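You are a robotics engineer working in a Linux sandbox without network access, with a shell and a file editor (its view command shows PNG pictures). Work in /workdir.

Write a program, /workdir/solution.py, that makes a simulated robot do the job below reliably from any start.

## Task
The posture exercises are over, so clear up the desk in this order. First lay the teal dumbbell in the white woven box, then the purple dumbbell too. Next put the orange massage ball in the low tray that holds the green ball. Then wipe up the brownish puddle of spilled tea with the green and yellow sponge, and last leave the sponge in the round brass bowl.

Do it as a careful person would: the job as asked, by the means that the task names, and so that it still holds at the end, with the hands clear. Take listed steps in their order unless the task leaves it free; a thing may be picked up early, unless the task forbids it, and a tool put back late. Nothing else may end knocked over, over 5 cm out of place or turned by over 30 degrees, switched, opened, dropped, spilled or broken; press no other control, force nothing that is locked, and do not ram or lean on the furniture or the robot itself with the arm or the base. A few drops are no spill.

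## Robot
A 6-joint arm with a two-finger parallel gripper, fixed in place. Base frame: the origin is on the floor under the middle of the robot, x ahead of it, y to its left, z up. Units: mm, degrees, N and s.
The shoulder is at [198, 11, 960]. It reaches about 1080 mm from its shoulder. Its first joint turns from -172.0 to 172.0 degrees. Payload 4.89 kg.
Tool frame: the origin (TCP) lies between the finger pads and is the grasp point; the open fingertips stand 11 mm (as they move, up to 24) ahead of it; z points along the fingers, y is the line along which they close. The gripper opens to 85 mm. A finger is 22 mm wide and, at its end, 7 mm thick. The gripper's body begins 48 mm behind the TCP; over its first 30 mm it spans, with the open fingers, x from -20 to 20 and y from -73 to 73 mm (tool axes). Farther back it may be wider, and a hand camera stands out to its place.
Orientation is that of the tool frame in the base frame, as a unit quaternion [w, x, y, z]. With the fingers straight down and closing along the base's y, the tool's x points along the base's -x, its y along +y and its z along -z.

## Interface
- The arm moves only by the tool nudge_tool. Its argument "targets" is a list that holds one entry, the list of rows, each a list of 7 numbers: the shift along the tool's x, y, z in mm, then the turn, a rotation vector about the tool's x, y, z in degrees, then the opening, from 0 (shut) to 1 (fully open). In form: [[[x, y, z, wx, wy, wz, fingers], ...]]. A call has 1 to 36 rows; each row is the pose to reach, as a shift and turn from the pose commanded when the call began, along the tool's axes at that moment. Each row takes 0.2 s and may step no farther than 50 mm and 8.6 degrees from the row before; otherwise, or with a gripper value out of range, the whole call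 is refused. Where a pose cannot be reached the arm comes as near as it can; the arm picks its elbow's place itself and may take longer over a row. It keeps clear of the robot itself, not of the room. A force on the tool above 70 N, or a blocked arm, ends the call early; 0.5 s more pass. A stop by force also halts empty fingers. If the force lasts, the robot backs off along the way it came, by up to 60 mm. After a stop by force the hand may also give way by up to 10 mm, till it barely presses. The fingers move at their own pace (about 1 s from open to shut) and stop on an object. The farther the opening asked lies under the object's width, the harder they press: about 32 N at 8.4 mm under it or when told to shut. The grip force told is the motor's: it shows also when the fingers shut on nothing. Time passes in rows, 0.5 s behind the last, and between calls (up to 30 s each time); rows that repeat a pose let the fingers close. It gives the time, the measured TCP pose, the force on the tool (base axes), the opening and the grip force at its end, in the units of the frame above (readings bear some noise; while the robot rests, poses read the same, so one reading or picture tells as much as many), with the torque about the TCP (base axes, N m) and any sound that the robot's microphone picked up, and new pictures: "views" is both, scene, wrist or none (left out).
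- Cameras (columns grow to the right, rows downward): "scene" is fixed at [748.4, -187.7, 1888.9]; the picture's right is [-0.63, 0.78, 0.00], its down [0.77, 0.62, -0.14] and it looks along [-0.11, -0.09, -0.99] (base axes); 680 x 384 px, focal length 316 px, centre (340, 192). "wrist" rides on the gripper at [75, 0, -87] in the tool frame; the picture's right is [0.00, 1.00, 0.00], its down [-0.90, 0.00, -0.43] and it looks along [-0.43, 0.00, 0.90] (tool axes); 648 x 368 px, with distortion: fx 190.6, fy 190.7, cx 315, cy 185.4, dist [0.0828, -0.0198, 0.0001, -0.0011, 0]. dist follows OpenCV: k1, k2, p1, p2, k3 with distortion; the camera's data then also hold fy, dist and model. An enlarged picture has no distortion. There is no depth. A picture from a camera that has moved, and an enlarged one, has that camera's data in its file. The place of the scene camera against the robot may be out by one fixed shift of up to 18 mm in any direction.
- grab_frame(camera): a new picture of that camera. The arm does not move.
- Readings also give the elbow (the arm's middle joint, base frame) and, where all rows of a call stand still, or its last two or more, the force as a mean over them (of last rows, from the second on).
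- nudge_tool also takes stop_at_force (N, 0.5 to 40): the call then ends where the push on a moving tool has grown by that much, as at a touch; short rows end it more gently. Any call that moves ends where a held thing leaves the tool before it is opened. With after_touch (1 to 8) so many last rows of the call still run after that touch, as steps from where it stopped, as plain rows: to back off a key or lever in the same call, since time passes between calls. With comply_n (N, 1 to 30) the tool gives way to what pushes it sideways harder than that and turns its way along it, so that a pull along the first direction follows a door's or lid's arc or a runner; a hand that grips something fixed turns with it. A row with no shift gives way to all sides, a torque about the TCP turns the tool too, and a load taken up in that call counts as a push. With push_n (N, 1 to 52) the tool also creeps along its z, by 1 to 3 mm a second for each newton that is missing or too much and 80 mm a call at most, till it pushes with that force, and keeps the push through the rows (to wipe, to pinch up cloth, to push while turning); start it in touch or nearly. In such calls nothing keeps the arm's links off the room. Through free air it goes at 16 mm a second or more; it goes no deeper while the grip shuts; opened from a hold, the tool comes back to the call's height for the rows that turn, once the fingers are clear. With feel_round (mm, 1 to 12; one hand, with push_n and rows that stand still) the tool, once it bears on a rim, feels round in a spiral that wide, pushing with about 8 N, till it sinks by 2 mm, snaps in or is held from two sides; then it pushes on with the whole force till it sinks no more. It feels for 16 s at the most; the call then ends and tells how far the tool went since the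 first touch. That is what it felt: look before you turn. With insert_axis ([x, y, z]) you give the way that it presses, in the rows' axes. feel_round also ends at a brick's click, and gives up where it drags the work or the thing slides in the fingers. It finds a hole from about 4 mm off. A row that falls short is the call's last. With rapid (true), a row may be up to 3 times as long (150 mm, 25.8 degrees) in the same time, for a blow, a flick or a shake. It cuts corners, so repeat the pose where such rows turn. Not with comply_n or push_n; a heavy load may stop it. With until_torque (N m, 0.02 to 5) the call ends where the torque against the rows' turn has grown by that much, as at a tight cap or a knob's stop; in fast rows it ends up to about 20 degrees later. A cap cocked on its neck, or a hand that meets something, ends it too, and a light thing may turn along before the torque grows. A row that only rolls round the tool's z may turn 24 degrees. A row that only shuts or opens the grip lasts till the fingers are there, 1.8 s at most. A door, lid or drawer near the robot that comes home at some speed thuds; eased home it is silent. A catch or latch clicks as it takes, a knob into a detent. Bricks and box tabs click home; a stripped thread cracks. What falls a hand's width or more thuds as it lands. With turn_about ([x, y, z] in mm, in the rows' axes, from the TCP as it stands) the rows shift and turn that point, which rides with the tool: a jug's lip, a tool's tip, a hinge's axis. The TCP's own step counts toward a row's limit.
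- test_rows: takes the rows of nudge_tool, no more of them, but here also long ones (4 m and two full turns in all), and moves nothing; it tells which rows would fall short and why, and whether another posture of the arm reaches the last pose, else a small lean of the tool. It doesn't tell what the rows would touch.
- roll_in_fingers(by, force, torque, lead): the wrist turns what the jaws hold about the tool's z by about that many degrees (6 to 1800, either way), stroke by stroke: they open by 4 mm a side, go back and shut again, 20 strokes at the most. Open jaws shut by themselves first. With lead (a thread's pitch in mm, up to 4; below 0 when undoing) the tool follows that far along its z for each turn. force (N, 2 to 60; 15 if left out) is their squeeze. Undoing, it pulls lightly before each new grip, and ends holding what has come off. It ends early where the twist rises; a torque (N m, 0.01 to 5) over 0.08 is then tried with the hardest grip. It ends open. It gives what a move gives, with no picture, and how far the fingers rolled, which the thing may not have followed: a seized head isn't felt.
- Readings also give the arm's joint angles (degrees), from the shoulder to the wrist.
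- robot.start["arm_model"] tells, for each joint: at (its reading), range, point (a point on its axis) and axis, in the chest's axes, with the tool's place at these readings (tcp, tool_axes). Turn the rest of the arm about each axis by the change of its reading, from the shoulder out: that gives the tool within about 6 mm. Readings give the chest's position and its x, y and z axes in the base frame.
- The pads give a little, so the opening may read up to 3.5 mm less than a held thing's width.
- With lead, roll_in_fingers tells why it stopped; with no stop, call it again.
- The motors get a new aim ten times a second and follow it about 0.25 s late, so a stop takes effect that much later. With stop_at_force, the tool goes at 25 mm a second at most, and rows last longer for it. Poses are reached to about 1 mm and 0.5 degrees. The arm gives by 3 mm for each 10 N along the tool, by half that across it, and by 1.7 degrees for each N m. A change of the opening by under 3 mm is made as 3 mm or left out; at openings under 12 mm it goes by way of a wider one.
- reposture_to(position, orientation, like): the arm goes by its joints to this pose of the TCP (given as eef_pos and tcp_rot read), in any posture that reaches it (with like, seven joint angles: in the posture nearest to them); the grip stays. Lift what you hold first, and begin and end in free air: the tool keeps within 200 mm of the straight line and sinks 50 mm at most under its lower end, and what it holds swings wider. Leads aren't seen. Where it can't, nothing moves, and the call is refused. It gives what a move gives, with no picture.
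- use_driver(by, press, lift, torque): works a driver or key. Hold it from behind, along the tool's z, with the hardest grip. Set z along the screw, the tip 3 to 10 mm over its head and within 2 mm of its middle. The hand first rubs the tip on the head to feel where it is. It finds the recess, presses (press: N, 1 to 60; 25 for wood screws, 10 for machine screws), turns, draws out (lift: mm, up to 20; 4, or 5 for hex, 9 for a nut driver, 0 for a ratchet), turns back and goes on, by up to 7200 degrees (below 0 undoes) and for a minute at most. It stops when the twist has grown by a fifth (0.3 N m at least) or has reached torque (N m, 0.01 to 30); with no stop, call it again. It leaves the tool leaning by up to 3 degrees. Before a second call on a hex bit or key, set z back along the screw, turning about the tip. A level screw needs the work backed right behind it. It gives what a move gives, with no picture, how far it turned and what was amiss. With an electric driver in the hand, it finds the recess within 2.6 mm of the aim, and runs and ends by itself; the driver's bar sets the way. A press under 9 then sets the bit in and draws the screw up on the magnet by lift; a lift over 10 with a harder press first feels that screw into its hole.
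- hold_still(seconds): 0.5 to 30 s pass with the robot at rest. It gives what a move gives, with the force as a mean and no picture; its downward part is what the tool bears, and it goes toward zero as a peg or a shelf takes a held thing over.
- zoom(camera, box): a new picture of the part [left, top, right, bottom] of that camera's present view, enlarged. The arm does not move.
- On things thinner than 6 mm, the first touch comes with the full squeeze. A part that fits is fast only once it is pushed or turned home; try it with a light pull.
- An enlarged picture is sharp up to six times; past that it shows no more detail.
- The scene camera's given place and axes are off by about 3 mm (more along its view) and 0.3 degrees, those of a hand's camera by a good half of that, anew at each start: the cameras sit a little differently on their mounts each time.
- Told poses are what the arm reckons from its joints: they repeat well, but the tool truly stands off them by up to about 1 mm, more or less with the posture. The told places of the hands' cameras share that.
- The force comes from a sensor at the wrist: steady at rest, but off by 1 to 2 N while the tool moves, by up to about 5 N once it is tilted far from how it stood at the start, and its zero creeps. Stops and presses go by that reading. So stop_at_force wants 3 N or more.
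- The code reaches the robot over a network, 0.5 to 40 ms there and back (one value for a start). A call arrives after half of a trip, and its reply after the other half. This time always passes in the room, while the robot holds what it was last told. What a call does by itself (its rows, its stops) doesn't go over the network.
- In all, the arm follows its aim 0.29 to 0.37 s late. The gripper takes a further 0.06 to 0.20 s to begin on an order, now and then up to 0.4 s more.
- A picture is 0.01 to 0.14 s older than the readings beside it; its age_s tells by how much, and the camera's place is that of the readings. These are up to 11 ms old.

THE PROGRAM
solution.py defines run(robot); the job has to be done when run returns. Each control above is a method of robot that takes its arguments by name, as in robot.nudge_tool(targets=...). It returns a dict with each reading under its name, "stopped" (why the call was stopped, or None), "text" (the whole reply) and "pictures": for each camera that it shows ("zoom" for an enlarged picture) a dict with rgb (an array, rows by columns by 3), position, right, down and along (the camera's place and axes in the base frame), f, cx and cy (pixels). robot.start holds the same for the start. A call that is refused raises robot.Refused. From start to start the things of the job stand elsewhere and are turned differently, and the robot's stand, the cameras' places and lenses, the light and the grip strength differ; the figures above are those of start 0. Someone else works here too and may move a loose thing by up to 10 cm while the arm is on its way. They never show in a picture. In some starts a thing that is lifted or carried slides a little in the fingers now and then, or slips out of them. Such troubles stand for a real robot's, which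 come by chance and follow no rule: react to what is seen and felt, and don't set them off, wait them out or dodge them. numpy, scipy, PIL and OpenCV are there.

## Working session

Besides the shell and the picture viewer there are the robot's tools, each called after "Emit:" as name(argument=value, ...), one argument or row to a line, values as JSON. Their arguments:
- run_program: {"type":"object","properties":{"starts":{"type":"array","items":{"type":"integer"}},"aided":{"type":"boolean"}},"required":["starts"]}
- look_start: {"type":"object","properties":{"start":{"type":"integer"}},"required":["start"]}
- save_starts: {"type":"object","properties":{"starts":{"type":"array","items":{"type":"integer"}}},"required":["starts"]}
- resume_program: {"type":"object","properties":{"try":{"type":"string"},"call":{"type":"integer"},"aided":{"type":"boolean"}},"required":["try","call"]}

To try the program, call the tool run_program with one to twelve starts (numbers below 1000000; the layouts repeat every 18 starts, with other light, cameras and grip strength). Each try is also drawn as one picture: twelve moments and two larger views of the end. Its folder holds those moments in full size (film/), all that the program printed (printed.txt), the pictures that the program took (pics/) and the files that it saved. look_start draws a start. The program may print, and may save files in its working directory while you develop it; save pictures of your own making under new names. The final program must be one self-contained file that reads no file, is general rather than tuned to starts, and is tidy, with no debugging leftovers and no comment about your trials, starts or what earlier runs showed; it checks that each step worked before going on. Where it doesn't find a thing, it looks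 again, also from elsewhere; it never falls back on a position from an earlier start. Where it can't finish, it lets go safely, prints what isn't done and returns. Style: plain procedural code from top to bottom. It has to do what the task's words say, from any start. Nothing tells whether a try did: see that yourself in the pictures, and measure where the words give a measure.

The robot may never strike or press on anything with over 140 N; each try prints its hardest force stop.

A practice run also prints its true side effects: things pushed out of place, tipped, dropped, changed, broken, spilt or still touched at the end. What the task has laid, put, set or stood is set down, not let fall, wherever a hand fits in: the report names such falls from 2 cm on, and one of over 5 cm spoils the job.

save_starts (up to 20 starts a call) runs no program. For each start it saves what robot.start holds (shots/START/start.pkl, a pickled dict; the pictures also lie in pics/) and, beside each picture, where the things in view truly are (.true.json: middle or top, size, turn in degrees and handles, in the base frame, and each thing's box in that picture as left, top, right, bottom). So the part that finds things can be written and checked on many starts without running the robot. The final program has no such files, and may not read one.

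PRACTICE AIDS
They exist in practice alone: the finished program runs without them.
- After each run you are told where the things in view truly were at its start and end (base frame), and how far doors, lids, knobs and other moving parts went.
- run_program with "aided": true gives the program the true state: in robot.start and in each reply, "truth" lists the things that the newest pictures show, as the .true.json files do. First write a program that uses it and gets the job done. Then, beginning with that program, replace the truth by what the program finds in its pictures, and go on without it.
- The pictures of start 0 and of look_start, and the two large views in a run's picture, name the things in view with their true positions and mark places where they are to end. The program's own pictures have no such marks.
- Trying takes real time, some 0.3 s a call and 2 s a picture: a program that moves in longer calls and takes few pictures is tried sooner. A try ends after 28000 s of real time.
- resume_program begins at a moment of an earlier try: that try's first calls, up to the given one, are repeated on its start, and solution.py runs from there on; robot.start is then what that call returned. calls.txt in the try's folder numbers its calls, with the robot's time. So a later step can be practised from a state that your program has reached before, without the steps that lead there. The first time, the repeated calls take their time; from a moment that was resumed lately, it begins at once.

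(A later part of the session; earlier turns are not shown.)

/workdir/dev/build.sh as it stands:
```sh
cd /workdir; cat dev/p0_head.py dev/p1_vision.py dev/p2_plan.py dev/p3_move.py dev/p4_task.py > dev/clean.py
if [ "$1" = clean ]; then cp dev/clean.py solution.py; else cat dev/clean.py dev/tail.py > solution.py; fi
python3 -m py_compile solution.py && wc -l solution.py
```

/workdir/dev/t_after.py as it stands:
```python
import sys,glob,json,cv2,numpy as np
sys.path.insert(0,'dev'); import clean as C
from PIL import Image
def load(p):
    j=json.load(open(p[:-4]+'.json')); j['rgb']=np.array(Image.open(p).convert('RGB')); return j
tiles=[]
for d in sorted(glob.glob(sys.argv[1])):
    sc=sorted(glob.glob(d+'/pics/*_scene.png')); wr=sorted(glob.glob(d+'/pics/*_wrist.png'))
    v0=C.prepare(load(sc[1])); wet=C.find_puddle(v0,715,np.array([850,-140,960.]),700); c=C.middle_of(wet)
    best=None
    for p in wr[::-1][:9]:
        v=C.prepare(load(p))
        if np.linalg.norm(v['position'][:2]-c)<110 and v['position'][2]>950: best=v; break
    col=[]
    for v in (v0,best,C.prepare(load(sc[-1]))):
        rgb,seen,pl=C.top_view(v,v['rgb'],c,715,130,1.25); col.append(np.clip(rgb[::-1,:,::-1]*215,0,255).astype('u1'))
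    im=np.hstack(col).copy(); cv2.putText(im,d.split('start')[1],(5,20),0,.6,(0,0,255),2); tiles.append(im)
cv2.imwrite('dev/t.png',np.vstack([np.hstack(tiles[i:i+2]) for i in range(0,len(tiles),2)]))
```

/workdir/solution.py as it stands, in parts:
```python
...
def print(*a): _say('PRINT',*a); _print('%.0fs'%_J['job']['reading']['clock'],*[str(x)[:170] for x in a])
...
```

```bash
cd /workdir && sed -n 10,50p runs/036_start19/log.txt | grep -vE 'loose (green|orange|sponge)|cont (bowl|tray)' | cut -c1-200; echo; grep -A22 'fingers 0' runs/036_start50/log.txt | grep -E 'purple|STOP|touch|fingers' | cut -c1-260 | head -24; echo;  sed -n 18,70p runs/036_start2027/log.txt | grep -E 'held|STOP|touch|fingers' | cut -c1-260
```

```text
  9.8 calib [-8.6  1.5  0. ] 715.0 wrist -1.6
  9.8 == measure the cameras None
  9.8 plan grasp teal dumbbell at [ 668.5 -224.9  747.5] lean 10 j6 -37 spare 234 58.0 1.4s
 13.9 #7  loose purple dumbbell q 0.96 s 0.63 [ 752.8 -368.9  741. ] err [2.8 0.1 0. ] -0.6 tilt 0 
 13.9 #7  loose teal dumbbell q 0.96 s 0.94 [ 669.1 -223.9  747.5] err [ 2.1  0.1 -0.5] 0.1 tilt 0 
 13.9 plan grasp teal dumbbell at [ 669.1 -223.9  747.5] lean 10 j6 -37 spare 234 58.0 1.0s
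 13.9 TRUTH MOVED teal dumbbell [ 667. -224.  748.] -> [ 688. -307.  748.]
 16.9 #9  track teal dumbbell q 0.00 [0. 0. 0.] err [-18.9  83.1  -0.5] 1.1 tilt 0
 18.9 plan grasp teal dumbbell at [ 669.1 -223.9  747.5] lean 10 j6 -37 spare 234 58.0 1.3s
 18.9 #11  loose purple dumbbell q 0.95 s 0.66 [ 753.  -369.2  741. ] err [ 3.  -0.2  0. ] -0.4 tilt 0 
 18.9 #11  loose teal dumbbell q 0.98 s 0.72 [ 690.4 -307.1  747.5] err [ 2.4 -0.1 -0.5] -0.6 tilt 0 
 18.9 plan grasp teal dumbbell at [ 689.5 -298.6  759.8] lean 35 j6 -39 spare 281 58.0 1.2s
 23.8 #13  loose purple dumbbell q 0.82 s 0.81 [ 753.9 -371.1  741. ] err [ 3.9 -2.1  0. ] 0.2 tilt 0 
 23.8 #13  loose teal dumbbell q 0.97 s 0.93 [ 689.9 -307.7  747.5] err [ 1.9 -0.7 -0.5] -0.8 tilt 0 
 23.8 plan grasp teal dumbbell at [ 688.9 -299.1  759.8] lean 35 j6 -39 spare 281 58.0 1.1s
 26.9 #15  track teal dumbbell q 0.98 [-0.1  0.3  0. ] err [ 1.8 -0.4 -0.5] -0.5 tilt 0
 26.9 wrist -1.6
 30.5 #17  track teal dumbbell q 0.99 [-0.1 -0.3  0. ] err [ 1.8 -1.  -0.5] -0.4 tilt 0
 32.9 #18 fingers 0 28.8 29.8 F [-0.6, -0.4, -1.2] [688.9, -299.0, 759.4]
 43.1 #23  track teal dumbbell q 0.99 [1.  0.6 0.1] err [1.2 2.2 0.1] -0.2 tilt 18
 43.1 #23  held teal dumbbell in tool [-0.5  0.  14.9] pitch 0.1 roll -34.9 err [ 0.3  2.2 -0.2] -0.2 tilt 18 gap 28.8 29.6 F [-0.1, 1.0, -19.2]
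 43.1 widening 0 box
 43.1 #23  cont box q 0.70 s 0.24 [ 720.1 -599.9  715. ] err [0.1 0.1] 0.0 tilt 0
 43.1 #23  loose purple dumbbell -
 46.0 #25  track teal dumbbell q 0.99 [ 0.8  0.  -0.1] err [1.1 2.4 0. ] -0.2 tilt 18
 46.0 #25  held teal dumbbell in tool [-0.6 -0.  15.2] pitch -0.1 roll -34.3 err [ 0.4  2.4 -0.2] -0.2 tilt 18 gap 28.8 29.6 F [-0.3, 0.9, -19.6]
 46.0 widening 1 box
 46.0 #25  cont box q 0.77 s 0.28 [ 721.4 -599.1  715. ] err [1.4 0.9] -0.9 tilt 0
 46.0 #25  loose purple dumbbell -
 48.8 #27  track teal dumbbell q 0.99 [ 0.5 -0.2 -0.2] err [ 0.6  3.  -1.1] 0.0 tilt 35
 48.8 #27  held teal dumbbell in tool [-0.4  0.  15.5] pitch -0.2 roll -34.8 err [ 0.1  3.1 -1.2] 0.0 tilt 35 gap 28.8 29.6 F [-0.2, 0.1, -19.4]
 48.8 widening 2 box
 48.8 #27  cont box q 0.79 s 0.39 [ 719.8 -597.9  715. ] err [-0.2  2.1] -0.8 tilt 0

 22.2 #12 fingers 0 28.3 34.5 F [0.6, -2.3, 3.0] [711.8, -189.0, 748.3]
 31.8 #17  loose purple dumbbell q 0.91 s 0.89 [ 734.6 -347.7  741. ] err [-1.4 -0.7  0. ] 0.3 tilt 0 
 39.2 #20 STOP stopped in row 13: the force on the tool changed by as much as was asked; the commanded pose now lies on the row's line, as far al [704.2, -546.0, 768.6] F [0.3, -0.3, -18.9] gap 28.9 34.5
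 42.3 #21 touch True at [ 704.  -546.5  768.2] lean 5 j6 -43 spare 55 dz 0.4 F [0.3, -0.3, -18.9]
 45.2 #22 fingers 46 46.3 0.1 F [0.3, -0.2, 0.5] [704.6, -546.5, 768.4]
 50.1 #25  loose purple dumbbell q 0.93 s 0.91 [ 734.8 -347.5  741. ] err [-1.2 -0.5  0. ] 0.4 tilt 0 
 50.1 plan grasp purple dumbbell at [ 734.8 -347.5  744. ] lean 0 j6 -46 spare 161 58.0 1.1s
 54.0 #27  loose purple dumbbell q 0.94 s 0.91 [ 734.7 -347.6  741. ] err [-1.3 -0.6  0. ] 0.6 tilt 0 
 54.0 plan grasp purple dumbbell at [ 734.7 -347.6  744. ] lean 0 j6 -46 spare 161 58.0 0.9s
 56.9 #29  track purple dumbbell q 0.97 [0.3 0.2 0. ] err [-1.  -0.4  0. ] 0.4 tilt 0
 56.9 #29  track purple dumbbell q 0.97 [ 0.3  0.2 -0.2] err [-1.  -0.4 -0.2] 0.4 tilt 0
 62.6 #32 fingers 0 28.3 34.7 F [-0.4, 1.7, 0.3] [734.9, -347.5, 744.4]
 77.2 #39  track purple dumbbell q 0.96 [-1.1  1.  -3.2] err [-0.3  0.4  3.6] -0.4 tilt 1
 77.2 #39  held purple dumbbell in tool [-1.   0.   6.6] pitch 2.2 roll 1.9 err [-0.4 -0.5  3.6] -0.4 tilt 1 gap 28.3 34.6 F [0.2, 0.3, -9.9]
 84.5 #42 STOP stopped in row 9: the force on the tool changed by as much as was asked; the commanded pose now lies on the row's line, as far alo [696.7, -626.8, 765.0] F [0.5, -0.7, -6.7] gap 28.9 35.3
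 86.8 #43  track purple dumbbell q 0.98 [-0.2  1.4 -3.1] err [-0.3  1.4  3.3] 0.3 tilt 2
 86.8 #43  held purple dumbbell in tool [-1.4  0.   9.6] pitch 2.7 roll 0.1 err [-0.5 -0.   3.3] 0.3 tilt 2 gap 28.9 35.3 F [0.5, -0.7, -6.7]
 86.8 #43 touch True at [ 696.9 -626.5  755.3] lean 3 j6 132 spare 37 dz 9.7 F [0.5, -0.7, -6.7]
 88.9 #44 fingers 46 46.0 0.0 F [-0.3, 0.2, 0.5] [696.6, -626.6, 765.1]
 93.7 #47  loose purple dumbbell q 0.94 s 0.92 [ 698.1 -627.2  749.5] err [ 1.1 -0.2  0.5] 0.3 tilt 0 
 93.7 == lay the purple dumbbell in the box None
108.0 #54 fingers 0 57.7 32.1 F [0.2, 0.0, 1.0] [807.3, 6.6, 746.0]
130.1 #63 STOP stopped in row 12: the force on the tool changed by as much as was asked; the commanded pose now lies on the row's line, as far al [917.3, -110.3, 761.2] F [0.1, -0.2, 1.0] gap 57.7 33.4
132.9 #64 touch True at [ 916.6 -109.9  760. ] lean 0 j6 -155 spare 54 dz 1.2 F [0.1, -0.2, 1.0]

 22.6 #12 fingers 0 28.4 29.9 F [0.7, -8.2, -0.2] [661.5, -199.6, 748.0]
 31.6 #17  held teal dumbbell in tool [ 0.3 -0.   6.4] pitch 8.4 roll -0.3 err [ 0.3  0.3 -2.1] 0.7 tilt 0 gap 28.4 30.0 F [0.7, 0.4, -20.6]
 32.9 #19 STOP stopped in row 1: the force on the tool changed by as much as was asked; the commanded pose now lies on the row's line, as far alo [672.7, -495.5, 916.8] F [0.1, 0.3, -20.0] gap 28.8 29.6
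 33.5 #20  held teal dumbbell in tool [-0.4  0.   9.4] pitch 9.2 roll 0.0 err [ 0.7  0.5 -0.5] 0.3 tilt 1 gap 28.8 29.6 F [0.1, 0.3, -20.0]
 33.5 #20 touch False at [ 672.2 -496.2  761.9] lean 8 j6 -46 spare 103 dz 154.9 F [0.1, 0.3, -20.0]
 35.8 #23  held teal dumbbell in tool [-0.2  0.  10.5] pitch 8.1 roll -0.9 err [ 0.2  0.2 -1.8] 0.5 tilt 0 gap 28.8 29.3 F [0.0, 0.9, -20.0]
 43.3 #26 STOP stopped in row 13: the force on the tool changed by as much as was asked; the commanded pose now lies on the row's line, as far al [672.2, -496.6, 765.8] F [2.0, 0.1, -17.7] gap 28.8 29.9
 46.4 #27  held teal dumbbell in tool [-0.3  0.  10.6] pitch 7.3 roll -0.3 err [-0.   0.2 -1.7] -0.3 tilt 1 gap 28.8 29.9 F [2.0, 0.1, -17.7]
 46.4 #27 touch True at [ 672.  -496.1  766. ] lean 8 j6 -46 spare 105 dz -0.2 F [2.0, 0.1, -17.7]
 49.3 #28 fingers 46 46.4 0.1 F [0.5, -0.1, -0.5] [671.7, -496.4, 765.9]
 65.9 #38 fingers 0 28.4 29.8 F [-5.2, -0.8, 1.2] [631.4, -314.2, 744.6]
 74.8 #44  held purple dumbbell in tool [-0.2  0.   7.4] pitch 2.2 roll 1.8 err [ 0.8 -0.3  3.2] 0.4 tilt 1 gap 28.8 30.0 F [0.1, 0.0, -10.8]
 82.1 #47 STOP stopped in row 11: the force on the tool changed by as much as was asked; the commanded pose now lies on the row's line, as far al [678.6, -598.7, 762.5] F [-0.7, 0.4, -8.0] gap 28.8 30.1
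 84.7 #48  held purple dumbbell in tool [-0.5  0.   8.6] pitch 1.3 roll 1.6 err [ 0.9 -0.5  1.9] 0.5 tilt 2 gap 28.8 30.1 F [-0.7, 0.4, -8.0]
 84.7 #48 touch True at [ 678.1 -597.9  756. ] lean 3 j6 -38 spare 46 dz 6.5 F [-0.7, 0.4, -8.0]
 86.6 #49 fingers 46 46.0 0.0 F [0.0, 0.5, -0.6] [678.1, -598.5, 762.0]
```

```bash
cd /workdir && sh dev/build.sh clean && cp solution.py dev/final_v3.py && awk 'length>120{print FILENAME": "FNR}' solution.py; python3 - <<'E'
import ast,re
src=open('/workdir/solution.py').read(); t=ast.parse(src)
names=[n.name for n in t.body if isinstance(n,ast.FunctionDef)]+[x.id for n in t.body if isinstance(n,ast.Assign) for x in n.targets]
print('unused:',[n for n in names if len(re.findall(r'\b'+n+r'\b',src))<2])
for f in ast.walk(t):
    if isinstance(f,ast.FunctionDef):
        st={n.id for n in ast.walk(f) if isinstance(n,ast.Name) and isinstance(n.ctx,ast.Store)}|{a.arg for a in f.args.args}
        ld={n.id for n in ast.walk(f) if isinstance(n,ast.Name) and isinstance(n.ctx,ast.Load)}
        if st-ld-{'_'}: print(f.name,st-ld-{'_'})
print(re.findall(r'truth|open\(|pickle|print\(.*',src))
E
```

```text
1488 solution.py
unused: []
['print("While drawing back:", setback)', 'print(f"{words}: {setback}")', 'print("Not done: " + "; ".join(undone) if undone else "Done.")']
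```

Emit:
run_program(
  starts=[3006,3007,3008,3009,3010,3011,3012,3013,3014,3015,3016,3017],
)

```text
start 3006: the program ran to its end; ended at 285 s after 145 calls; force stops 0; side effects: none; picture: runs/037_start3006/film.png
truly, at the start (base frame, mm): dumbbell middle [673.0, -210.0, 748.0], turned 10.0 degrees; woven box middle [669.0, -585.0, 782.0], turned -86.0 degrees; dumbbell middle [702.0, -370.0, 741.0], turned -9.0 degrees; massage ball middle [776.0, -96.0, 746.0], turned 71.0 degrees; ball tray top [905.0, -188.0, 721.0], turned -85.0 degrees; sponge middle [636.0, -99.0, 731.0]; medium metal bowl middle [859.0, 85.0, 748.0], turned 33.0 degrees
truly, at the end (base frame, mm): dumbbell middle [665.0, -536.0, 756.0], turned 4.0 degrees; woven box middle [669.0, -585.0, 782.0], turned -86.0 degrees; dumbbell middle [674.0, -642.0, 749.0], turned -11.0 degrees; massage ball middle [901.0, -153.0, 752.0], turned -39.0 degrees; ball tray top [905.0, -188.0, 721.0], turned -85.0 degrees; sponge middle [861.0, 82.0, 747.0]; medium metal bowl middle [859.0, 85.0, 748.0], turned 33.0 degrees
truly, parts that move: timer dial turns from 0 (shut) to 270 (open) degrees: 0 at the start, 0 to 0 on the way, 0 at the end; start key slides from 0 (shut) to 2 (open) mm: -0 at the start, -0 to -0 on the way, -0 at the end
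Done.

start 3007: the program ran to its end; ended at 320 s after 160 calls; force stops 0; side effects: none; picture: runs/037_start3007/film.png
truly, at the start (base frame, mm): dumbbell middle [667.0, -224.0, 748.0], turned -172.0 degrees; woven box middle [720.0, -600.0, 782.0], turned -90.0 degrees; dumbbell middle [750.0, -369.0, 741.0], turned 3.0 degrees; massage ball middle [801.0, -68.0, 746.0], turned -56.0 degrees; ball tray top [922.0, -198.0, 721.0], turned -89.0 degrees; sponge middle [645.0, -87.0, 731.0]; medium metal bowl middle [982.0, 89.0, 748.0], turned -2.0 degrees
truly, at the end (base frame, mm): dumbbell middle [720.0, -550.0, 756.0], turned 0.0 degrees; woven box middle [720.0, -600.0, 782.0], turned -90.0 degrees; dumbbell middle [714.0, -639.0, 749.0], turned 0.0 degrees; massage ball middle [920.0, -158.0, 752.0], turned 154.0 degrees; ball tray top [922.0, -198.0, 721.0], turned -89.0 degrees; sponge middle [984.0, 88.0, 746.0]; medium metal bowl middle [982.0, 89.0, 748.0], turned -2.0 degrees
truly, parts that move: timer dial turns from 0 (shut) to 270 (open) degrees: 0 at the start, 0 to 0 on the way, 0 at the end; start key slides from 0 (shut) to 2 (open) mm: -0 at the start, -0 to -0 on the way, -0 at the end
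lay the teal dumbbell in the box: stopped in row 5: the held thing left the tool; the commanded pose is now the measured one
Done.

start 3008: the program ran to its end; ended at 287 s after 145 calls; force stops 0; side effects: none; picture: runs/037_start3008/film.png
truly, at the start (base frame, mm): dumbbell middle [623.0, -209.0, 748.0], turned -12.0 degrees; woven box middle [670.0, -550.0, 782.0], turned -90.0 degrees; dumbbell middle [660.0, -320.0, 741.0], turned 0.0 degrees; massage ball middle [781.0, -73.0, 746.0], turned 84.0 degrees; ball tray top [910.0, -127.0, 721.0], turned 94.0 degrees; sponge middle [631.0, -73.0, 731.0]; medium metal bowl middle [837.0, 117.0, 748.0], turned 177.0 degrees
truly, at the end (base frame, mm): dumbbell middle [670.0, -501.0, 756.0], turned 0.0 degrees; woven box middle [670.0, -550.0, 782.0], turned -90.0 degrees; dumbbell middle [678.0, -590.0, 749.0], turned 0.0 degrees; massage ball middle [912.0, -163.0, 752.0], turned 151.0 degrees; ball tray top [910.0, -127.0, 721.0], turned 94.0 degrees; sponge middle [838.0, 117.0, 747.0]; medium metal bowl middle [837.0, 117.0, 748.0], turned 177.0 degrees
truly, parts that move: timer dial turns from 0 (shut) to 270 (open) degrees: 0 at the start, 0 to 0 on the way, 0 at the end; start key slides from 0 (shut) to 2 (open) mm: -0 at the start, -0 to -0 on the way, -0 at the end
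Done.

start 3009: the program ran to its end; ended at 273 s after 143 calls; force stops 0; side effects: none; picture: runs/037_start3009/film.png
truly, at the start (base frame, mm): dumbbell middle [660.0, -200.0, 748.0], turned 0.0 degrees; woven box middle [670.0, -550.0, 782.0], turned -90.0 degrees; dumbbell middle [635.0, -311.0, 741.0], turned 163.0 degrees; massage ball middle [723.0, 1.0, 746.0], turned 108.0 degrees; ball tray top [910.0, -120.0, 721.0], turned -90.0 degrees; sponge middle [647.0, -107.0, 731.0]; medium metal bowl middle [804.0, 153.0, 748.0], turned 88.0 degrees
truly, at the end (base frame, mm): dumbbell middle [669.0, -499.0, 756.0], turned 0.0 degrees; woven box middle [670.0, -550.0, 782.0], turned -90.0 degrees; dumbbell middle [680.0, -601.0, 749.0], turned 166.0 degrees; massage ball middle [909.0, -85.0, 752.0], turned 150.0 degrees; ball tray top [910.0, -120.0, 721.0], turned -90.0 degrees; sponge middle [805.0, 150.0, 747.0]; medium metal bowl middle [804.0, 153.0, 748.0], turned 88.0 degrees
truly, parts that move: timer dial turns from 0 (shut) to 270 (open) degrees: 0 at the start, 0 to 0 on the way, 0 at the end; start key slides from 0 (shut) to 2 (open) mm: -0 at the start, -0 to -0 on the way, -0 at the end; left pedal turns from 0 (shut) to 360 (open) degrees: -0 at the start, -0 to -0 on the way, -0 at the end
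Done.

start 3010: the program ran to its end; ended at 278 s after 151 calls; force stops 0; side effects: none; picture: runs/037_start3010/film.png
truly, at the start (base frame, mm): dumbbell middle [675.0, -153.0, 748.0], turned 170.0 degrees; woven box middle [666.0, -485.0, 782.0], turned 85.0 degrees; dumbbell middle [632.0, -270.0, 741.0], turned -174.0 degrees; massage ball middle [750.0, 25.0, 746.0], turned 46.0 degrees; ball tray top [910.0, -70.0, 721.0], turned -90.0 degrees; sponge middle [579.0, -15.0, 731.0]; medium metal bowl middle [891.0, 204.0, 748.0], turned 127.0 degrees
truly, at the end (base frame, mm): dumbbell middle [670.0, -433.0, 756.0], turned 175.0 degrees; woven box middle [666.0, -485.0, 782.0], turned 85.0 degrees; dumbbell middle [671.0, -510.0, 749.0], turned 176.0 degrees; massage ball middle [909.0, -33.0, 752.0], turned 25.0 degrees; ball tray top [910.0, -70.0, 721.0], turned -90.0 degrees; sponge middle [891.0, 204.0, 746.0]; medium metal bowl middle [891.0, 204.0, 748.0], turned 127.0 degrees
truly, parts that move: timer dial turns from 0 (shut) to 270 (open) degrees: 0 at the start, 0 to 0 on the way, 0 at the end; start key slides from 0 (shut) to 2 (open) mm: -0 at the start, -0 to -0 on the way, -0 at the end
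Done.

start 3011: the program ran to its end; ended at 281 s after 147 calls; force stops 0; side effects: none; picture: runs/037_start3011/film.png
truly, at the start (base frame, mm): dumbbell middle [665.0, -173.0, 748.0], turned 173.0 degrees; woven box middle [620.0, -550.0, 782.0], turned -90.0 degrees; dumbbell middle [647.0, -306.0, 741.0], turned -6.0 degrees; massage ball middle [702.0, 19.0, 746.0], turned 102.0 degrees; ball tray top [860.0, -120.0, 721.0], turned -90.0 degrees; sponge middle [574.0, -38.0, 731.0]; medium metal bowl middle [866.0, 187.0, 748.0], turned -2.0 degrees
truly, at the end (base frame, mm): dumbbell middle [620.0, -500.0, 756.0], turned 179.0 degrees; woven box middle [620.0, -550.0, 782.0], turned -90.0 degrees; dumbbell middle [623.0, -581.0, 749.0], turned 0.0 degrees; massage ball middle [858.0, -85.0, 752.0], turned 57.0 degrees; ball tray top [860.0, -120.0, 721.0], turned -90.0 degrees; sponge middle [868.0, 185.0, 747.0]; medium metal bowl middle [866.0, 187.0, 748.0], turned -2.0 degrees
truly, parts that move: timer dial turns from 0 (shut) to 270 (open) degrees: 0 at the start, 0 to 0 on the way, 0 at the end; start key slides from 0 (shut) to 2 (open) mm: -0 at the start, -0 to -0 on the way, -0 at the end
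Done.

start 3012: the program ran to its end; ended at 277 s after 147 calls; force stops 0; side effects: none; picture: runs/037_start3012/film.png
truly, at the start (base frame, mm): dumbbell middle [610.0, -200.0, 748.0], turned 0.0 degrees; woven box middle [620.0, -550.0, 782.0], turned -90.0 degrees; dumbbell middle [610.0, -320.0, 741.0], turned 0.0 degrees; massage ball middle [649.0, -116.0, 746.0], turned 96.0 degrees; ball tray top [839.0, -144.0, 721.0], turned 89.0 degrees; sponge middle [555.0, -13.0, 731.0]; medium metal bowl middle [809.0, 164.0, 748.0], turned 16.0 degrees; massage ball middle [840.0, -104.0, 752.0], turned 89.0 degrees
truly, at the end (base frame, mm): dumbbell middle [620.0, -488.0, 756.0], turned -1.0 degrees; woven box middle [620.0, -550.0, 782.0], turned -90.0 degrees; dumbbell middle [624.0, -571.0, 749.0], turned 0.0 degrees; massage ball middle [839.0, -179.0, 752.0], turned -42.0 degrees; ball tray top [839.0, -144.0, 721.0], turned 89.0 degrees; sponge middle [811.0, 163.0, 746.0]; medium metal bowl middle [809.0, 164.0, 748.0], turned 16.0 degrees
truly, parts that move: timer dial turns from 0 (shut) to 270 (open) degrees: 0 at the start, 0 to 0 on the way, 0 at the end; start key slides from 0 (shut) to 2 (open) mm: -0 at the start, -0 to -0 on the way, -0 at the end
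Done.

start 3013: the program ran to its end; ended at 276 s after 139 calls; force stops 0; side effects: none; picture: runs/037_start3013/film.png
truly, at the start (base frame, mm): dumbbell middle [699.0, -211.0, 748.0], turned 168.0 degrees; woven box middle [670.0, -550.0, 782.0], turned -90.0 degrees; dumbbell middle [660.0, -320.0, 741.0], turned 0.0 degrees; massage ball middle [777.0, -103.0, 746.0], turned 100.0 degrees; ball tray top [902.0, -74.0, 721.0], turned 94.0 degrees; sponge middle [650.0, -26.0, 731.0]; medium metal bowl middle [925.0, 170.0, 748.0], turned 107.0 degrees
truly, at the end (base frame, mm): dumbbell middle [670.0, -499.0, 756.0], turned -180.0 degrees; woven box middle [670.0, -550.0, 782.0], turned -90.0 degrees; dumbbell middle [679.0, -580.0, 749.0], turned 1.0 degrees; massage ball middle [904.0, -109.0, 752.0], turned 149.0 degrees; ball tray top [902.0, -74.0, 721.0], turned 94.0 degrees; sponge middle [927.0, 168.0, 746.0]; medium metal bowl middle [925.0, 170.0, 748.0], turned 107.0 degrees
truly, parts that move: timer dial turns from 0 (shut) to 270 (open) degrees: 0 at the start, 0 to 0 on the way, 0 at the end; start key slides from 0 (shut) to 2 (open) mm: -0 at the start, -0 to -0 on the way, -0 at the end
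Done.

start 3014: the program ran to its end; ended at 273 s after 148 calls; force stops 0; side effects: none; picture: runs/037_start3014/film.png
truly, at the start (base frame, mm): dumbbell middle [665.0, -223.0, 748.0], turned 169.0 degrees; woven box middle [670.0, -550.0, 782.0], turned -90.0 degrees; dumbbell middle [725.0, -331.0, 741.0], turned 175.0 degrees; massage ball middle [766.0, 7.0, 746.0], turned -108.0 degrees; ball tray top [910.0, -120.0, 721.0], turned -90.0 degrees; sponge middle [651.0, -61.0, 731.0]; medium metal bowl middle [1010.0, 148.0, 748.0], turned -102.0 degrees
truly, at the end (base frame, mm): dumbbell middle [670.0, -497.0, 756.0], turned 179.0 degrees; woven box middle [670.0, -550.0, 782.0], turned -90.0 degrees; dumbbell middle [669.0, -599.0, 749.0], turned 164.0 degrees; massage ball middle [909.0, -84.0, 752.0], turned -57.0 degrees; ball tray top [910.0, -120.0, 721.0], turned -90.0 degrees; sponge middle [1013.0, 146.0, 746.0]; medium metal bowl middle [1010.0, 148.0, 748.0], turned -102.0 degrees
truly, parts that move: timer dial turns from 0 (shut) to 270 (open) degrees: 0 at the start, 0 to 0 on the way, 0 at the end; start key slides from 0 (shut) to 2 (open) mm: -0 at the start, -0 to -0 on the way, -0 at the end
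Done.

start 3015: the program ran to its end; ended at 285 s after 150 calls; force stops 0; side effects: none; picture: runs/037_start3015/film.png
truly, at the start (base frame, mm): dumbbell middle [694.0, -173.0, 748.0], turned 174.0 degrees; woven box middle [670.0, -550.0, 782.0], turned -90.0 degrees; dumbbell middle [660.0, -320.0, 741.0], turned 0.0 degrees; massage ball middle [737.0, -34.0, 746.0], turned -126.0 degrees; ball tray top [910.0, -120.0, 721.0], turned -90.0 degrees; sponge middle [577.0, -48.0, 731.0]; medium metal bowl middle [879.0, 156.0, 748.0], turned 55.0 degrees
truly, at the end (base frame, mm): dumbbell middle [671.0, -498.0, 756.0], turned 180.0 degrees; woven box middle [670.0, -550.0, 782.0], turned -90.0 degrees; dumbbell middle [679.0, -579.0, 749.0], turned 0.0 degrees; massage ball middle [907.0, -84.0, 752.0], turned -71.0 degrees; ball tray top [910.0, -120.0, 721.0], turned -90.0 degrees; sponge middle [880.0, 157.0, 746.0]; medium metal bowl middle [879.0, 156.0, 748.0], turned 55.0 degrees
truly, parts that move: timer dial turns from 0 (shut) to 270 (open) degrees: 0 at the start, 0 to 0 on the way, 0 at the end; start key slides from 0 (shut) to 2 (open) mm: -0 at the start, -0 to -0 on the way, -0 at the end
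Done.

start 3016: the program ran to its end; ended at 304 s after 151 calls; force stops 0; side effects: none; picture: runs/037_start3016/film.png
truly, at the start (base frame, mm): dumbbell middle [660.0, -250.0, 748.0], turned 0.0 degrees; woven box middle [675.0, -726.0, 782.0], turned 89.0 degrees; dumbbell middle [683.0, -353.0, 741.0], turned 9.0 degrees; massage ball middle [698.0, -82.0, 746.0], turned 94.0 degrees; ball tray top [887.0, -188.0, 721.0], turned 111.0 degrees; sponge middle [587.0, -94.0, 731.0]; medium metal bowl middle [864.0, 75.0, 748.0], turned 1.0 degrees
truly, at the end (base frame, mm): dumbbell middle [674.0, -673.0, 756.0], turned 179.0 degrees; woven box middle [675.0, -726.0, 782.0], turned 89.0 degrees; dumbbell middle [687.0, -780.0, 749.0], turned -20.0 degrees; massage ball middle [901.0, -224.0, 752.0], turned -154.0 degrees; ball tray top [887.0, -188.0, 721.0], turned 111.0 degrees; sponge middle [865.0, 74.0, 746.0]; medium metal bowl middle [864.0, 75.0, 748.0], turned 1.0 degrees
truly, parts that move: timer dial turns from 0 (shut) to 270 (open) degrees: 0 at the start, 0 to 0 on the way, 0 at the end; start key slides from 0 (shut) to 2 (open) mm: -0 at the start, -0 to -0 on the way, -0 at the end
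Done.

start 3017: the program ran to its end; ended at 304 s after 154 calls; force stops 0; side effects: none; picture: runs/037_start3017/film.png
truly, at the start (base frame, mm): dumbbell middle [660.0, -200.0, 748.0], turned 0.0 degrees; woven box middle [670.0, -550.0, 782.0], turned -90.0 degrees; dumbbell middle [631.0, -317.0, 741.0], turned -25.0 degrees; massage ball middle [750.0, -70.0, 746.0], turned -90.0 degrees; ball tray top [882.0, -54.0, 721.0], turned -111.0 degrees; sponge middle [650.0, -40.0, 731.0]; medium metal bowl middle [841.0, 169.0, 748.0], turned 10.0 degrees
truly, at the end (base frame, mm): dumbbell middle [669.0, -498.0, 756.0], turned 0.0 degrees; woven box middle [670.0, -550.0, 782.0], turned -90.0 degrees; dumbbell middle [677.0, -598.0, 749.0], turned -15.0 degrees; massage ball middle [895.0, -20.0, 752.0], turned 42.0 degrees; ball tray top [882.0, -54.0, 721.0], turned -112.0 degrees; sponge middle [843.0, 167.0, 746.0]; medium metal bowl middle [841.0, 169.0, 748.0], turned 10.0 degrees
truly, parts that move: timer dial turns from 0 (shut) to 270 (open) degrees: 0 at the start, 0 to 0 on the way, 0 at the end; start key slides from 0 (shut) to 2 (open) mm: -0 at the start, -0 to -0 on the way, -0 at the end; left pedal turns from 0 (shut) to 360 (open) degrees: -0 at the start, -0 to -0 on the way, -0 at the end
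lay the teal dumbbell in the box: stopped in row 5: the held thing left the tool; the commanded pose is now the measured one
Done.
```

Emit:
run_program(
  starts=[3018,3019,3020,3021,3022,3023,3024,3025,3026,3027,3028,3029],
)

```text
start 3018: the program ran to its end; ended at 278 s after 144 calls; force stops 0; side effects: none; picture: runs/038_start3018/film.png
truly, at the start (base frame, mm): dumbbell middle [702.0, -228.0, 748.0], turned -172.0 degrees; woven box middle [720.0, -550.0, 782.0], turned -90.0 degrees; dumbbell middle [710.0, -320.0, 741.0], turned 0.0 degrees; massage ball middle [833.0, -87.0, 746.0], turned 111.0 degrees; ball tray top [960.0, -120.0, 721.0], turned -90.0 degrees; sponge middle [638.0, -63.0, 731.0]; medium metal bowl middle [1063.0, 160.0, 748.0], turned -172.0 degrees
truly, at the end (base frame, mm): dumbbell middle [722.0, -499.0, 756.0], turned -180.0 degrees; woven box middle [721.0, -550.0, 782.0], turned -90.0 degrees; dumbbell middle [731.0, -580.0, 749.0], turned 1.0 degrees; massage ball middle [958.0, -85.0, 752.0], turned 76.0 degrees; ball tray top [960.0, -120.0, 721.0], turned -90.0 degrees; sponge middle [1065.0, 159.0, 746.0]; medium metal bowl middle [1063.0, 160.0, 748.0], turned -172.0 degrees
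truly, parts that move: timer dial turns from 0 (shut) to 270 (open) degrees: 0 at the start, 0 to 0 on the way, 0 at the end; start key slides from 0 (shut) to 2 (open) mm: -0 at the start, -0 to -0 on the way, -0 at the end
Done.

start 3019: the program ran to its end; ended at 295 s after 150 calls; force stops 0; side effects: none; picture: runs/038_start3019/film.png
truly, at the start (base frame, mm): dumbbell middle [688.0, -245.0, 748.0], turned 4.0 degrees; woven box middle [668.0, -645.0, 782.0], turned -91.0 degrees; dumbbell middle [701.0, -353.0, 741.0], turned 167.0 degrees; massage ball middle [772.0, -100.0, 746.0], turned -37.0 degrees; ball tray top [910.0, -170.0, 721.0], turned -90.0 degrees; sponge middle [621.0, -118.0, 731.0]; medium metal bowl middle [899.0, 101.0, 748.0], turned 9.0 degrees
truly, at the end (base frame, mm): dumbbell middle [669.0, -591.0, 756.0], turned -1.0 degrees; woven box middle [668.0, -645.0, 782.0], turned -91.0 degrees; dumbbell middle [659.0, -688.0, 749.0], turned -2.0 degrees; massage ball middle [908.0, -132.0, 752.0], turned -96.0 degrees; ball tray top [910.0, -170.0, 721.0], turned -90.0 degrees; sponge middle [899.0, 102.0, 746.0]; medium metal bowl middle [899.0, 101.0, 748.0], turned 9.0 degrees
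truly, parts that move: timer dial turns from 0 (shut) to 270 (open) degrees: 0 at the start, 0 to 0 on the way, 0 at the end; start key slides from 0 (shut) to 2 (open) mm: -0 at the start, -0 to -0 on the way, -0 at the end; left pedal turns from 0 (shut) to 360 (open) degrees: -0 at the start, -0 to -0 on the way, -0 at the end
Done.

start 3020: the program ran to its end; ended at 338 s after 164 calls; force stops 0; side effects: none; picture: runs/038_start3020/film.png
truly, at the start (base frame, mm): dumbbell middle [713.0, -189.0, 748.0], turned 166.0 degrees; woven box middle [701.0, -598.0, 782.0], turned -96.0 degrees; dumbbell middle [736.0, -347.0, 741.0], turned 8.0 degrees; massage ball middle [806.0, 6.0, 746.0], turned -86.0 degrees; ball tray top [918.0, -148.0, 721.0], turned -87.0 degrees; sponge middle [712.0, -49.0, 731.0]; medium metal bowl middle [861.0, 159.0, 748.0], turned 96.0 degrees
truly, at the end (base frame, mm): dumbbell middle [706.0, -546.0, 756.0], turned 174.0 degrees; woven box middle [701.0, -598.0, 782.0], turned -96.0 degrees; dumbbell middle [691.0, -627.0, 749.0], turned 174.0 degrees; massage ball middle [914.0, -114.0, 752.0], turned -144.0 degrees; ball tray top [918.0, -148.0, 721.0], turned -87.0 degrees; sponge middle [863.0, 156.0, 747.0]; medium metal bowl middle [861.0, 159.0, 748.0], turned 96.0 degrees
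truly, parts that move: timer dial turns from 0 (shut) to 270 (open) degrees: 0 at the start, 0 to 0 on the way, 0 at the end; start key slides from 0 (shut) to 2 (open) mm: -0 at the start, -0 to -0 on the way, -0 at the end
lay the purple dumbbell in the box: stopped in row 5: the held thing left the tool; the commanded pose is now the measured one
Done.

start 3021: the program ran to its end; ended at 272 s after 142 calls; force stops 0; side effects: none; picture: runs/038_start3021/film.png
truly, at the start (base frame, mm): dumbbell middle [660.0, -150.0, 748.0], turned 0.0 degrees; woven box middle [670.0, -500.0, 782.0], turned -90.0 degrees; dumbbell middle [694.0, -252.0, 741.0], turned -169.0 degrees; massage ball middle [721.0, 19.0, 746.0], turned -89.0 degrees; ball tray top [870.0, -71.0, 721.0], turned 0.0 degrees; sponge middle [620.0, -30.0, 731.0]; medium metal bowl middle [985.0, 222.0, 748.0], turned 94.0 degrees
truly, at the end (base frame, mm): dumbbell middle [670.0, -449.0, 756.0], turned -1.0 degrees; woven box middle [670.0, -500.0, 782.0], turned -90.0 degrees; dumbbell middle [678.0, -529.0, 749.0], turned -179.0 degrees; massage ball middle [835.0, -69.0, 752.0], turned -123.0 degrees; ball tray top [870.0, -71.0, 721.0], turned 0.0 degrees; sponge middle [988.0, 222.0, 747.0]; medium metal bowl middle [985.0, 222.0, 748.0], turned 94.0 degrees
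truly, parts that move: timer dial turns from 0 (shut) to 270 (open) degrees: 0 at the start, 0 to 0 on the way, 0 at the end; start key slides from 0 (shut) to 2 (open) mm: -0 at the start, -0 to -0 on the way, -0 at the end
Done.

start 3022: the program ran to its end; ended at 261 s after 136 calls; force stops 0; side effects: none; picture: runs/038_start3022/film.png
truly, at the start (base frame, mm): dumbbell middle [620.0, -165.0, 748.0], turned -177.0 degrees; woven box middle [620.0, -550.0, 782.0], turned -90.0 degrees; dumbbell middle [596.0, -313.0, 741.0], turned -145.0 degrees; massage ball middle [673.0, -24.0, 746.0], turned 92.0 degrees; ball tray top [828.0, -152.0, 721.0], turned 104.0 degrees; sponge middle [531.0, -21.0, 731.0]; medium metal bowl middle [844.0, 133.0, 748.0], turned -13.0 degrees
truly, at the end (base frame, mm): dumbbell middle [620.0, -495.0, 756.0], turned 180.0 degrees; woven box middle [620.0, -550.0, 782.0], turned -90.0 degrees; dumbbell middle [632.0, -599.0, 749.0], turned -165.0 degrees; massage ball middle [834.0, -184.0, 752.0], turned 136.0 degrees; ball tray top [828.0, -152.0, 721.0], turned 104.0 degrees; sponge middle [845.0, 135.0, 746.0]; medium metal bowl middle [844.0, 133.0, 748.0], turned -13.0 degrees
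truly, parts that move: timer dial turns from 0 (shut) to 270 (open) degrees: 0 at the start, 0 to 0 on the way, 0 at the end; start key slides from 0 (shut) to 2 (open) mm: -0 at the start, -0 to -0 on the way, -0 at the end; left pedal turns from 0 (shut) to 360 (open) degrees: -0 at the start, -0 to -0 on the way, -0 at the end
Done.

start 3023: the program ran to its end; ended at 280 s after 149 calls; force stops 0; side effects: none; picture: runs/038_start3023/film.png
truly, at the start (base frame, mm): dumbbell middle [710.0, -200.0, 748.0], turned 0.0 degrees; woven box middle [720.0, -550.0, 782.0], turned -90.0 degrees; dumbbell middle [746.0, -314.0, 741.0], turned -161.0 degrees; massage ball middle [810.0, 57.0, 746.0], turned -95.0 degrees; ball tray top [903.0, -152.0, 721.0], turned 90.0 degrees; sponge middle [761.0, -98.0, 731.0]; medium metal bowl middle [1048.0, 154.0, 748.0], turned 93.0 degrees
truly, at the end (base frame, mm): dumbbell middle [720.0, -500.0, 756.0], turned 0.0 degrees; woven box middle [720.0, -550.0, 782.0], turned -90.0 degrees; dumbbell middle [722.0, -578.0, 749.0], turned -180.0 degrees; massage ball middle [901.0, -188.0, 752.0], turned -26.0 degrees; ball tray top [903.0, -152.0, 721.0], turned 90.0 degrees; sponge middle [1051.0, 153.0, 746.0]; medium metal bowl middle [1048.0, 154.0, 748.0], turned 93.0 degrees
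truly, parts that move: timer dial turns from 0 (shut) to 270 (open) degrees: 0 at the start, 0 to 0 on the way, 0 at the end; start key slides from 0 (shut) to 2 (open) mm: -0 at the start, -0 to -0 on the way, -0 at the end
Done.

start 3024: the program ran to its end; ended at 281 s after 149 calls; force stops 0; side effects: none; picture: runs/038_start3024/film.png
truly, at the start (base frame, mm): dumbbell middle [673.0, -210.0, 748.0], turned 10.0 degrees; woven box middle [669.0, -585.0, 782.0], turned -86.0 degrees; dumbbell middle [702.0, -370.0, 741.0], turned -9.0 degrees; massage ball middle [776.0, -96.0, 746.0], turned 71.0 degrees; ball tray top [905.0, -188.0, 721.0], turned -85.0 degrees; sponge middle [636.0, -99.0, 731.0]; medium metal bowl middle [859.0, 85.0, 748.0], turned 33.0 degrees
truly, at the end (base frame, mm): dumbbell middle [665.0, -533.0, 756.0], turned 4.0 degrees; woven box middle [669.0, -585.0, 782.0], turned -86.0 degrees; dumbbell middle [671.0, -630.0, 749.0], turned -11.0 degrees; massage ball middle [901.0, -151.0, 752.0], turned 52.0 degrees; ball tray top [905.0, -188.0, 721.0], turned -85.0 degrees; sponge middle [857.0, 87.0, 746.0]; medium metal bowl middle [859.0, 85.0, 748.0], turned 33.0 degrees
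truly, parts that move: timer dial turns from 0 (shut) to 270 (open) degrees: 0 at the start, 0 to 0 on the way, 0 at the end; start key slides from 0 (shut) to 2 (open) mm: -0 at the start, -0 to -0 on the way, -0 at the end
Done.

start 3025: the program ran to its end; ended at 299 s after 150 calls; force stops 0; side effects: none; picture: runs/038_start3025/film.png
truly, at the start (base frame, mm): dumbbell middle [667.0, -224.0, 748.0], turned -172.0 degrees; woven box middle [720.0, -600.0, 782.0], turned -90.0 degrees; dumbbell middle [750.0, -369.0, 741.0], turned 3.0 degrees; massage ball middle [801.0, -68.0, 746.0], turned -56.0 degrees; ball tray top [922.0, -198.0, 721.0], turned -89.0 degrees; sponge middle [645.0, -87.0, 731.0]; medium metal bowl middle [982.0, 89.0, 748.0], turned -2.0 degrees
truly, at the end (base frame, mm): dumbbell middle [720.0, -547.0, 756.0], turned 180.0 degrees; woven box middle [720.0, -600.0, 782.0], turned -90.0 degrees; dumbbell middle [713.0, -640.0, 749.0], turned 179.0 degrees; massage ball middle [921.0, -163.0, 752.0], turned -115.0 degrees; ball tray top [922.0, -198.0, 721.0], turned -89.0 degrees; sponge middle [982.0, 89.0, 747.0]; medium metal bowl middle [982.0, 89.0, 748.0], turned -2.0 degrees
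truly, parts that move: timer dial turns from 0 (shut) to 270 (open) degrees: 0 at the start, 0 to 0 on the way, 0 at the end; start key slides from 0 (shut) to 2 (open) mm: -0 at the start, -0 to -0 on the way, -0 at the end
Done.

start 3026: the program ran to its end; ended at 283 s after 145 calls; force stops 0; side effects: none; picture: runs/038_start3026/film.png
truly, at the start (base frame, mm): dumbbell middle [623.0, -209.0, 748.0], turned -12.0 degrees; woven box middle [670.0, -550.0, 782.0], turned -90.0 degrees; dumbbell middle [660.0, -320.0, 741.0], turned 0.0 degrees; massage ball middle [781.0, -73.0, 746.0], turned 84.0 degrees; ball tray top [910.0, -127.0, 721.0], turned 94.0 degrees; sponge middle [631.0, -73.0, 731.0]; medium metal bowl middle [837.0, 117.0, 748.0], turned 177.0 degrees
truly, at the end (base frame, mm): dumbbell middle [670.0, -499.0, 756.0], turned 0.0 degrees; woven box middle [670.0, -550.0, 782.0], turned -90.0 degrees; dumbbell middle [677.0, -588.0, 749.0], turned 1.0 degrees; massage ball middle [911.0, -161.0, 752.0], turned 139.0 degrees; ball tray top [910.0, -127.0, 721.0], turned 94.0 degrees; sponge middle [838.0, 116.0, 746.0]; medium metal bowl middle [837.0, 117.0, 748.0], turned 177.0 degrees
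truly, parts that move: timer dial turns from 0 (shut) to 270 (open) degrees: 0 at the start, 0 to 0 on the way, 0 at the end; start key slides from 0 (shut) to 2 (open) mm: -0 at the start, -0 to -0 on the way, -0 at the end
Done.

start 3027: the program ran to its end; ended at 280 s after 141 calls; force stops 0; side effects: none; picture: runs/038_start3027/film.png
truly, at the start (base frame, mm): dumbbell middle [660.0, -200.0, 748.0], turned 0.0 degrees; woven box middle [670.0, -550.0, 782.0], turned -90.0 degrees; dumbbell middle [635.0, -311.0, 741.0], turned 163.0 degrees; massage ball middle [723.0, 1.0, 746.0], turned 108.0 degrees; ball tray top [910.0, -120.0, 721.0], turned -90.0 degrees; sponge middle [647.0, -107.0, 731.0]; medium metal bowl middle [804.0, 153.0, 748.0], turned 88.0 degrees
truly, at the end (base frame, mm): dumbbell middle [670.0, -497.0, 756.0], turned 0.0 degrees; woven box middle [670.0, -550.0, 782.0], turned -90.0 degrees; dumbbell middle [679.0, -601.0, 749.0], turned -165.0 degrees; massage ball middle [909.0, -86.0, 752.0], turned -128.0 degrees; ball tray top [910.0, -120.0, 721.0], turned -90.0 degrees; sponge middle [806.0, 152.0, 747.0]; medium metal bowl middle [804.0, 153.0, 748.0], turned 88.0 degrees
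truly, parts that move: timer dial turns from 0 (shut) to 270 (open) degrees: 0 at the start, 0 to 0 on the way, 0 at the end; start key slides from 0 (shut) to 2 (open) mm: -0 at the start, -0 to -0 on the way, -0 at the end
Done.

start 3028: the program ran to its end; ended at 272 s after 144 calls; force stops 0; side effects: none; picture: runs/038_start3028/film.png
truly, at the start (base frame, mm): dumbbell middle [675.0, -153.0, 748.0], turned 170.0 degrees; woven box middle [666.0, -485.0, 782.0], turned 85.0 degrees; dumbbell middle [632.0, -270.0, 741.0], turned -174.0 degrees; massage ball middle [750.0, 25.0, 746.0], turned 46.0 degrees; ball tray top [910.0, -70.0, 721.0], turned -90.0 degrees; sponge middle [579.0, -15.0, 731.0]; medium metal bowl middle [891.0, 204.0, 748.0], turned 127.0 degrees
truly, at the end (base frame, mm): dumbbell middle [670.0, -435.0, 756.0], turned 175.0 degrees; woven box middle [666.0, -485.0, 782.0], turned 85.0 degrees; dumbbell middle [669.0, -523.0, 749.0], turned 176.0 degrees; massage ball middle [907.0, -36.0, 752.0], turned 11.0 degrees; ball tray top [910.0, -70.0, 721.0], turned -90.0 degrees; sponge middle [892.0, 202.0, 746.0]; medium metal bowl middle [891.0, 204.0, 748.0], turned 127.0 degrees
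truly, parts that move: timer dial turns from 0 (shut) to 270 (open) degrees: 0 at the start, 0 to 0 on the way, 0 at the end; start key slides from 0 (shut) to 2 (open) mm: -0 at the start, -0 to -0 on the way, -0 at the end
Done.

start 3029: the program ran to its end; ended at 270 s after 141 calls; force stops 0; side effects: none; picture: runs/038_start3029/film.png
truly, at the start (base frame, mm): dumbbell middle [665.0, -173.0, 748.0], turned 173.0 degrees; woven box middle [620.0, -550.0, 782.0], turned -90.0 degrees; dumbbell middle [647.0, -306.0, 741.0], turned -6.0 degrees; massage ball middle [702.0, 19.0, 746.0], turned 102.0 degrees; ball tray top [860.0, -120.0, 721.0], turned -90.0 degrees; sponge middle [574.0, -38.0, 731.0]; medium metal bowl middle [866.0, 187.0, 748.0], turned -2.0 degrees
truly, at the end (base frame, mm): dumbbell middle [620.0, -497.0, 756.0], turned 179.0 degrees; woven box middle [620.0, -550.0, 782.0], turned -90.0 degrees; dumbbell middle [628.0, -576.0, 749.0], turned 0.0 degrees; massage ball middle [857.0, -83.0, 752.0], turned 153.0 degrees; ball tray top [860.0, -120.0, 721.0], turned -90.0 degrees; sponge middle [869.0, 186.0, 747.0]; medium metal bowl middle [866.0, 187.0, 748.0], turned -2.0 degrees
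truly, parts that move: timer dial turns from 0 (shut) to 270 (open) degrees: 0 at the start, 0 to 0 on the way, 0 at the end; start key slides from 0 (shut) to 2 (open) mm: -0 at the start, -0 to -0 on the way, -0 at the end
Done.
```

```bash
cd /workdir && python3 dev/t_after.py 'runs/037_*'
```

```text
(no output)
```

View /workdir/dev/t.png

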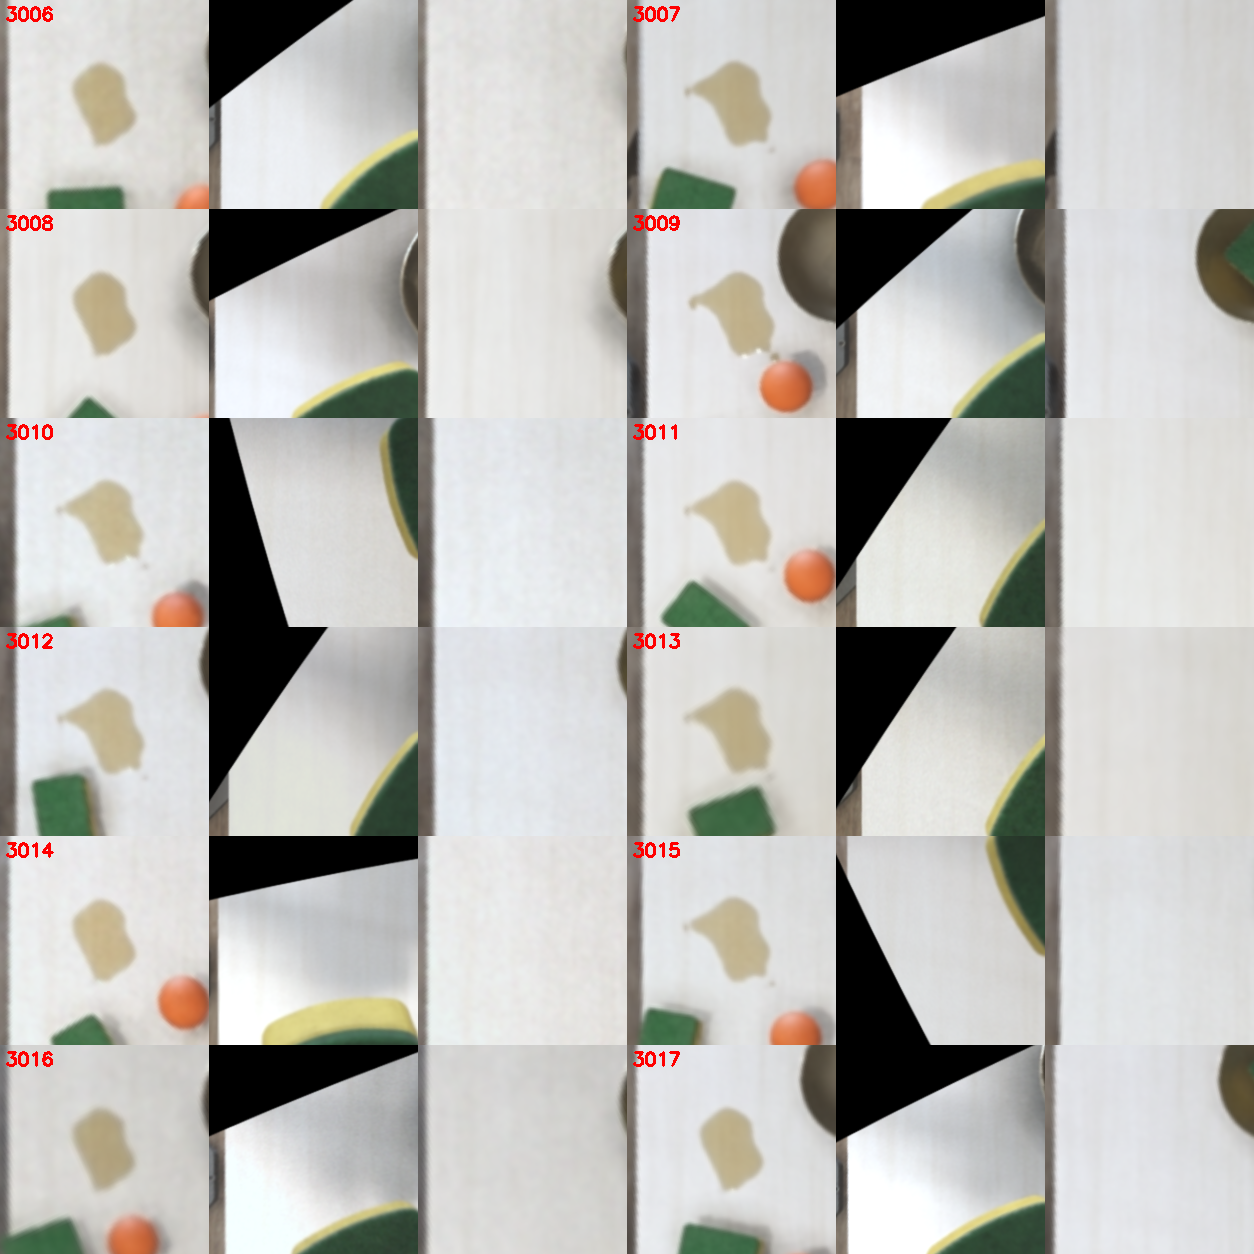

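```bash
cd /workdir && python3 dev/t_after.py 'runs/038_*' && cmp solution.py dev/final_v3.py && cmp solution.py runs/038_start3029/solution.py && echo same
```

```text
same
```

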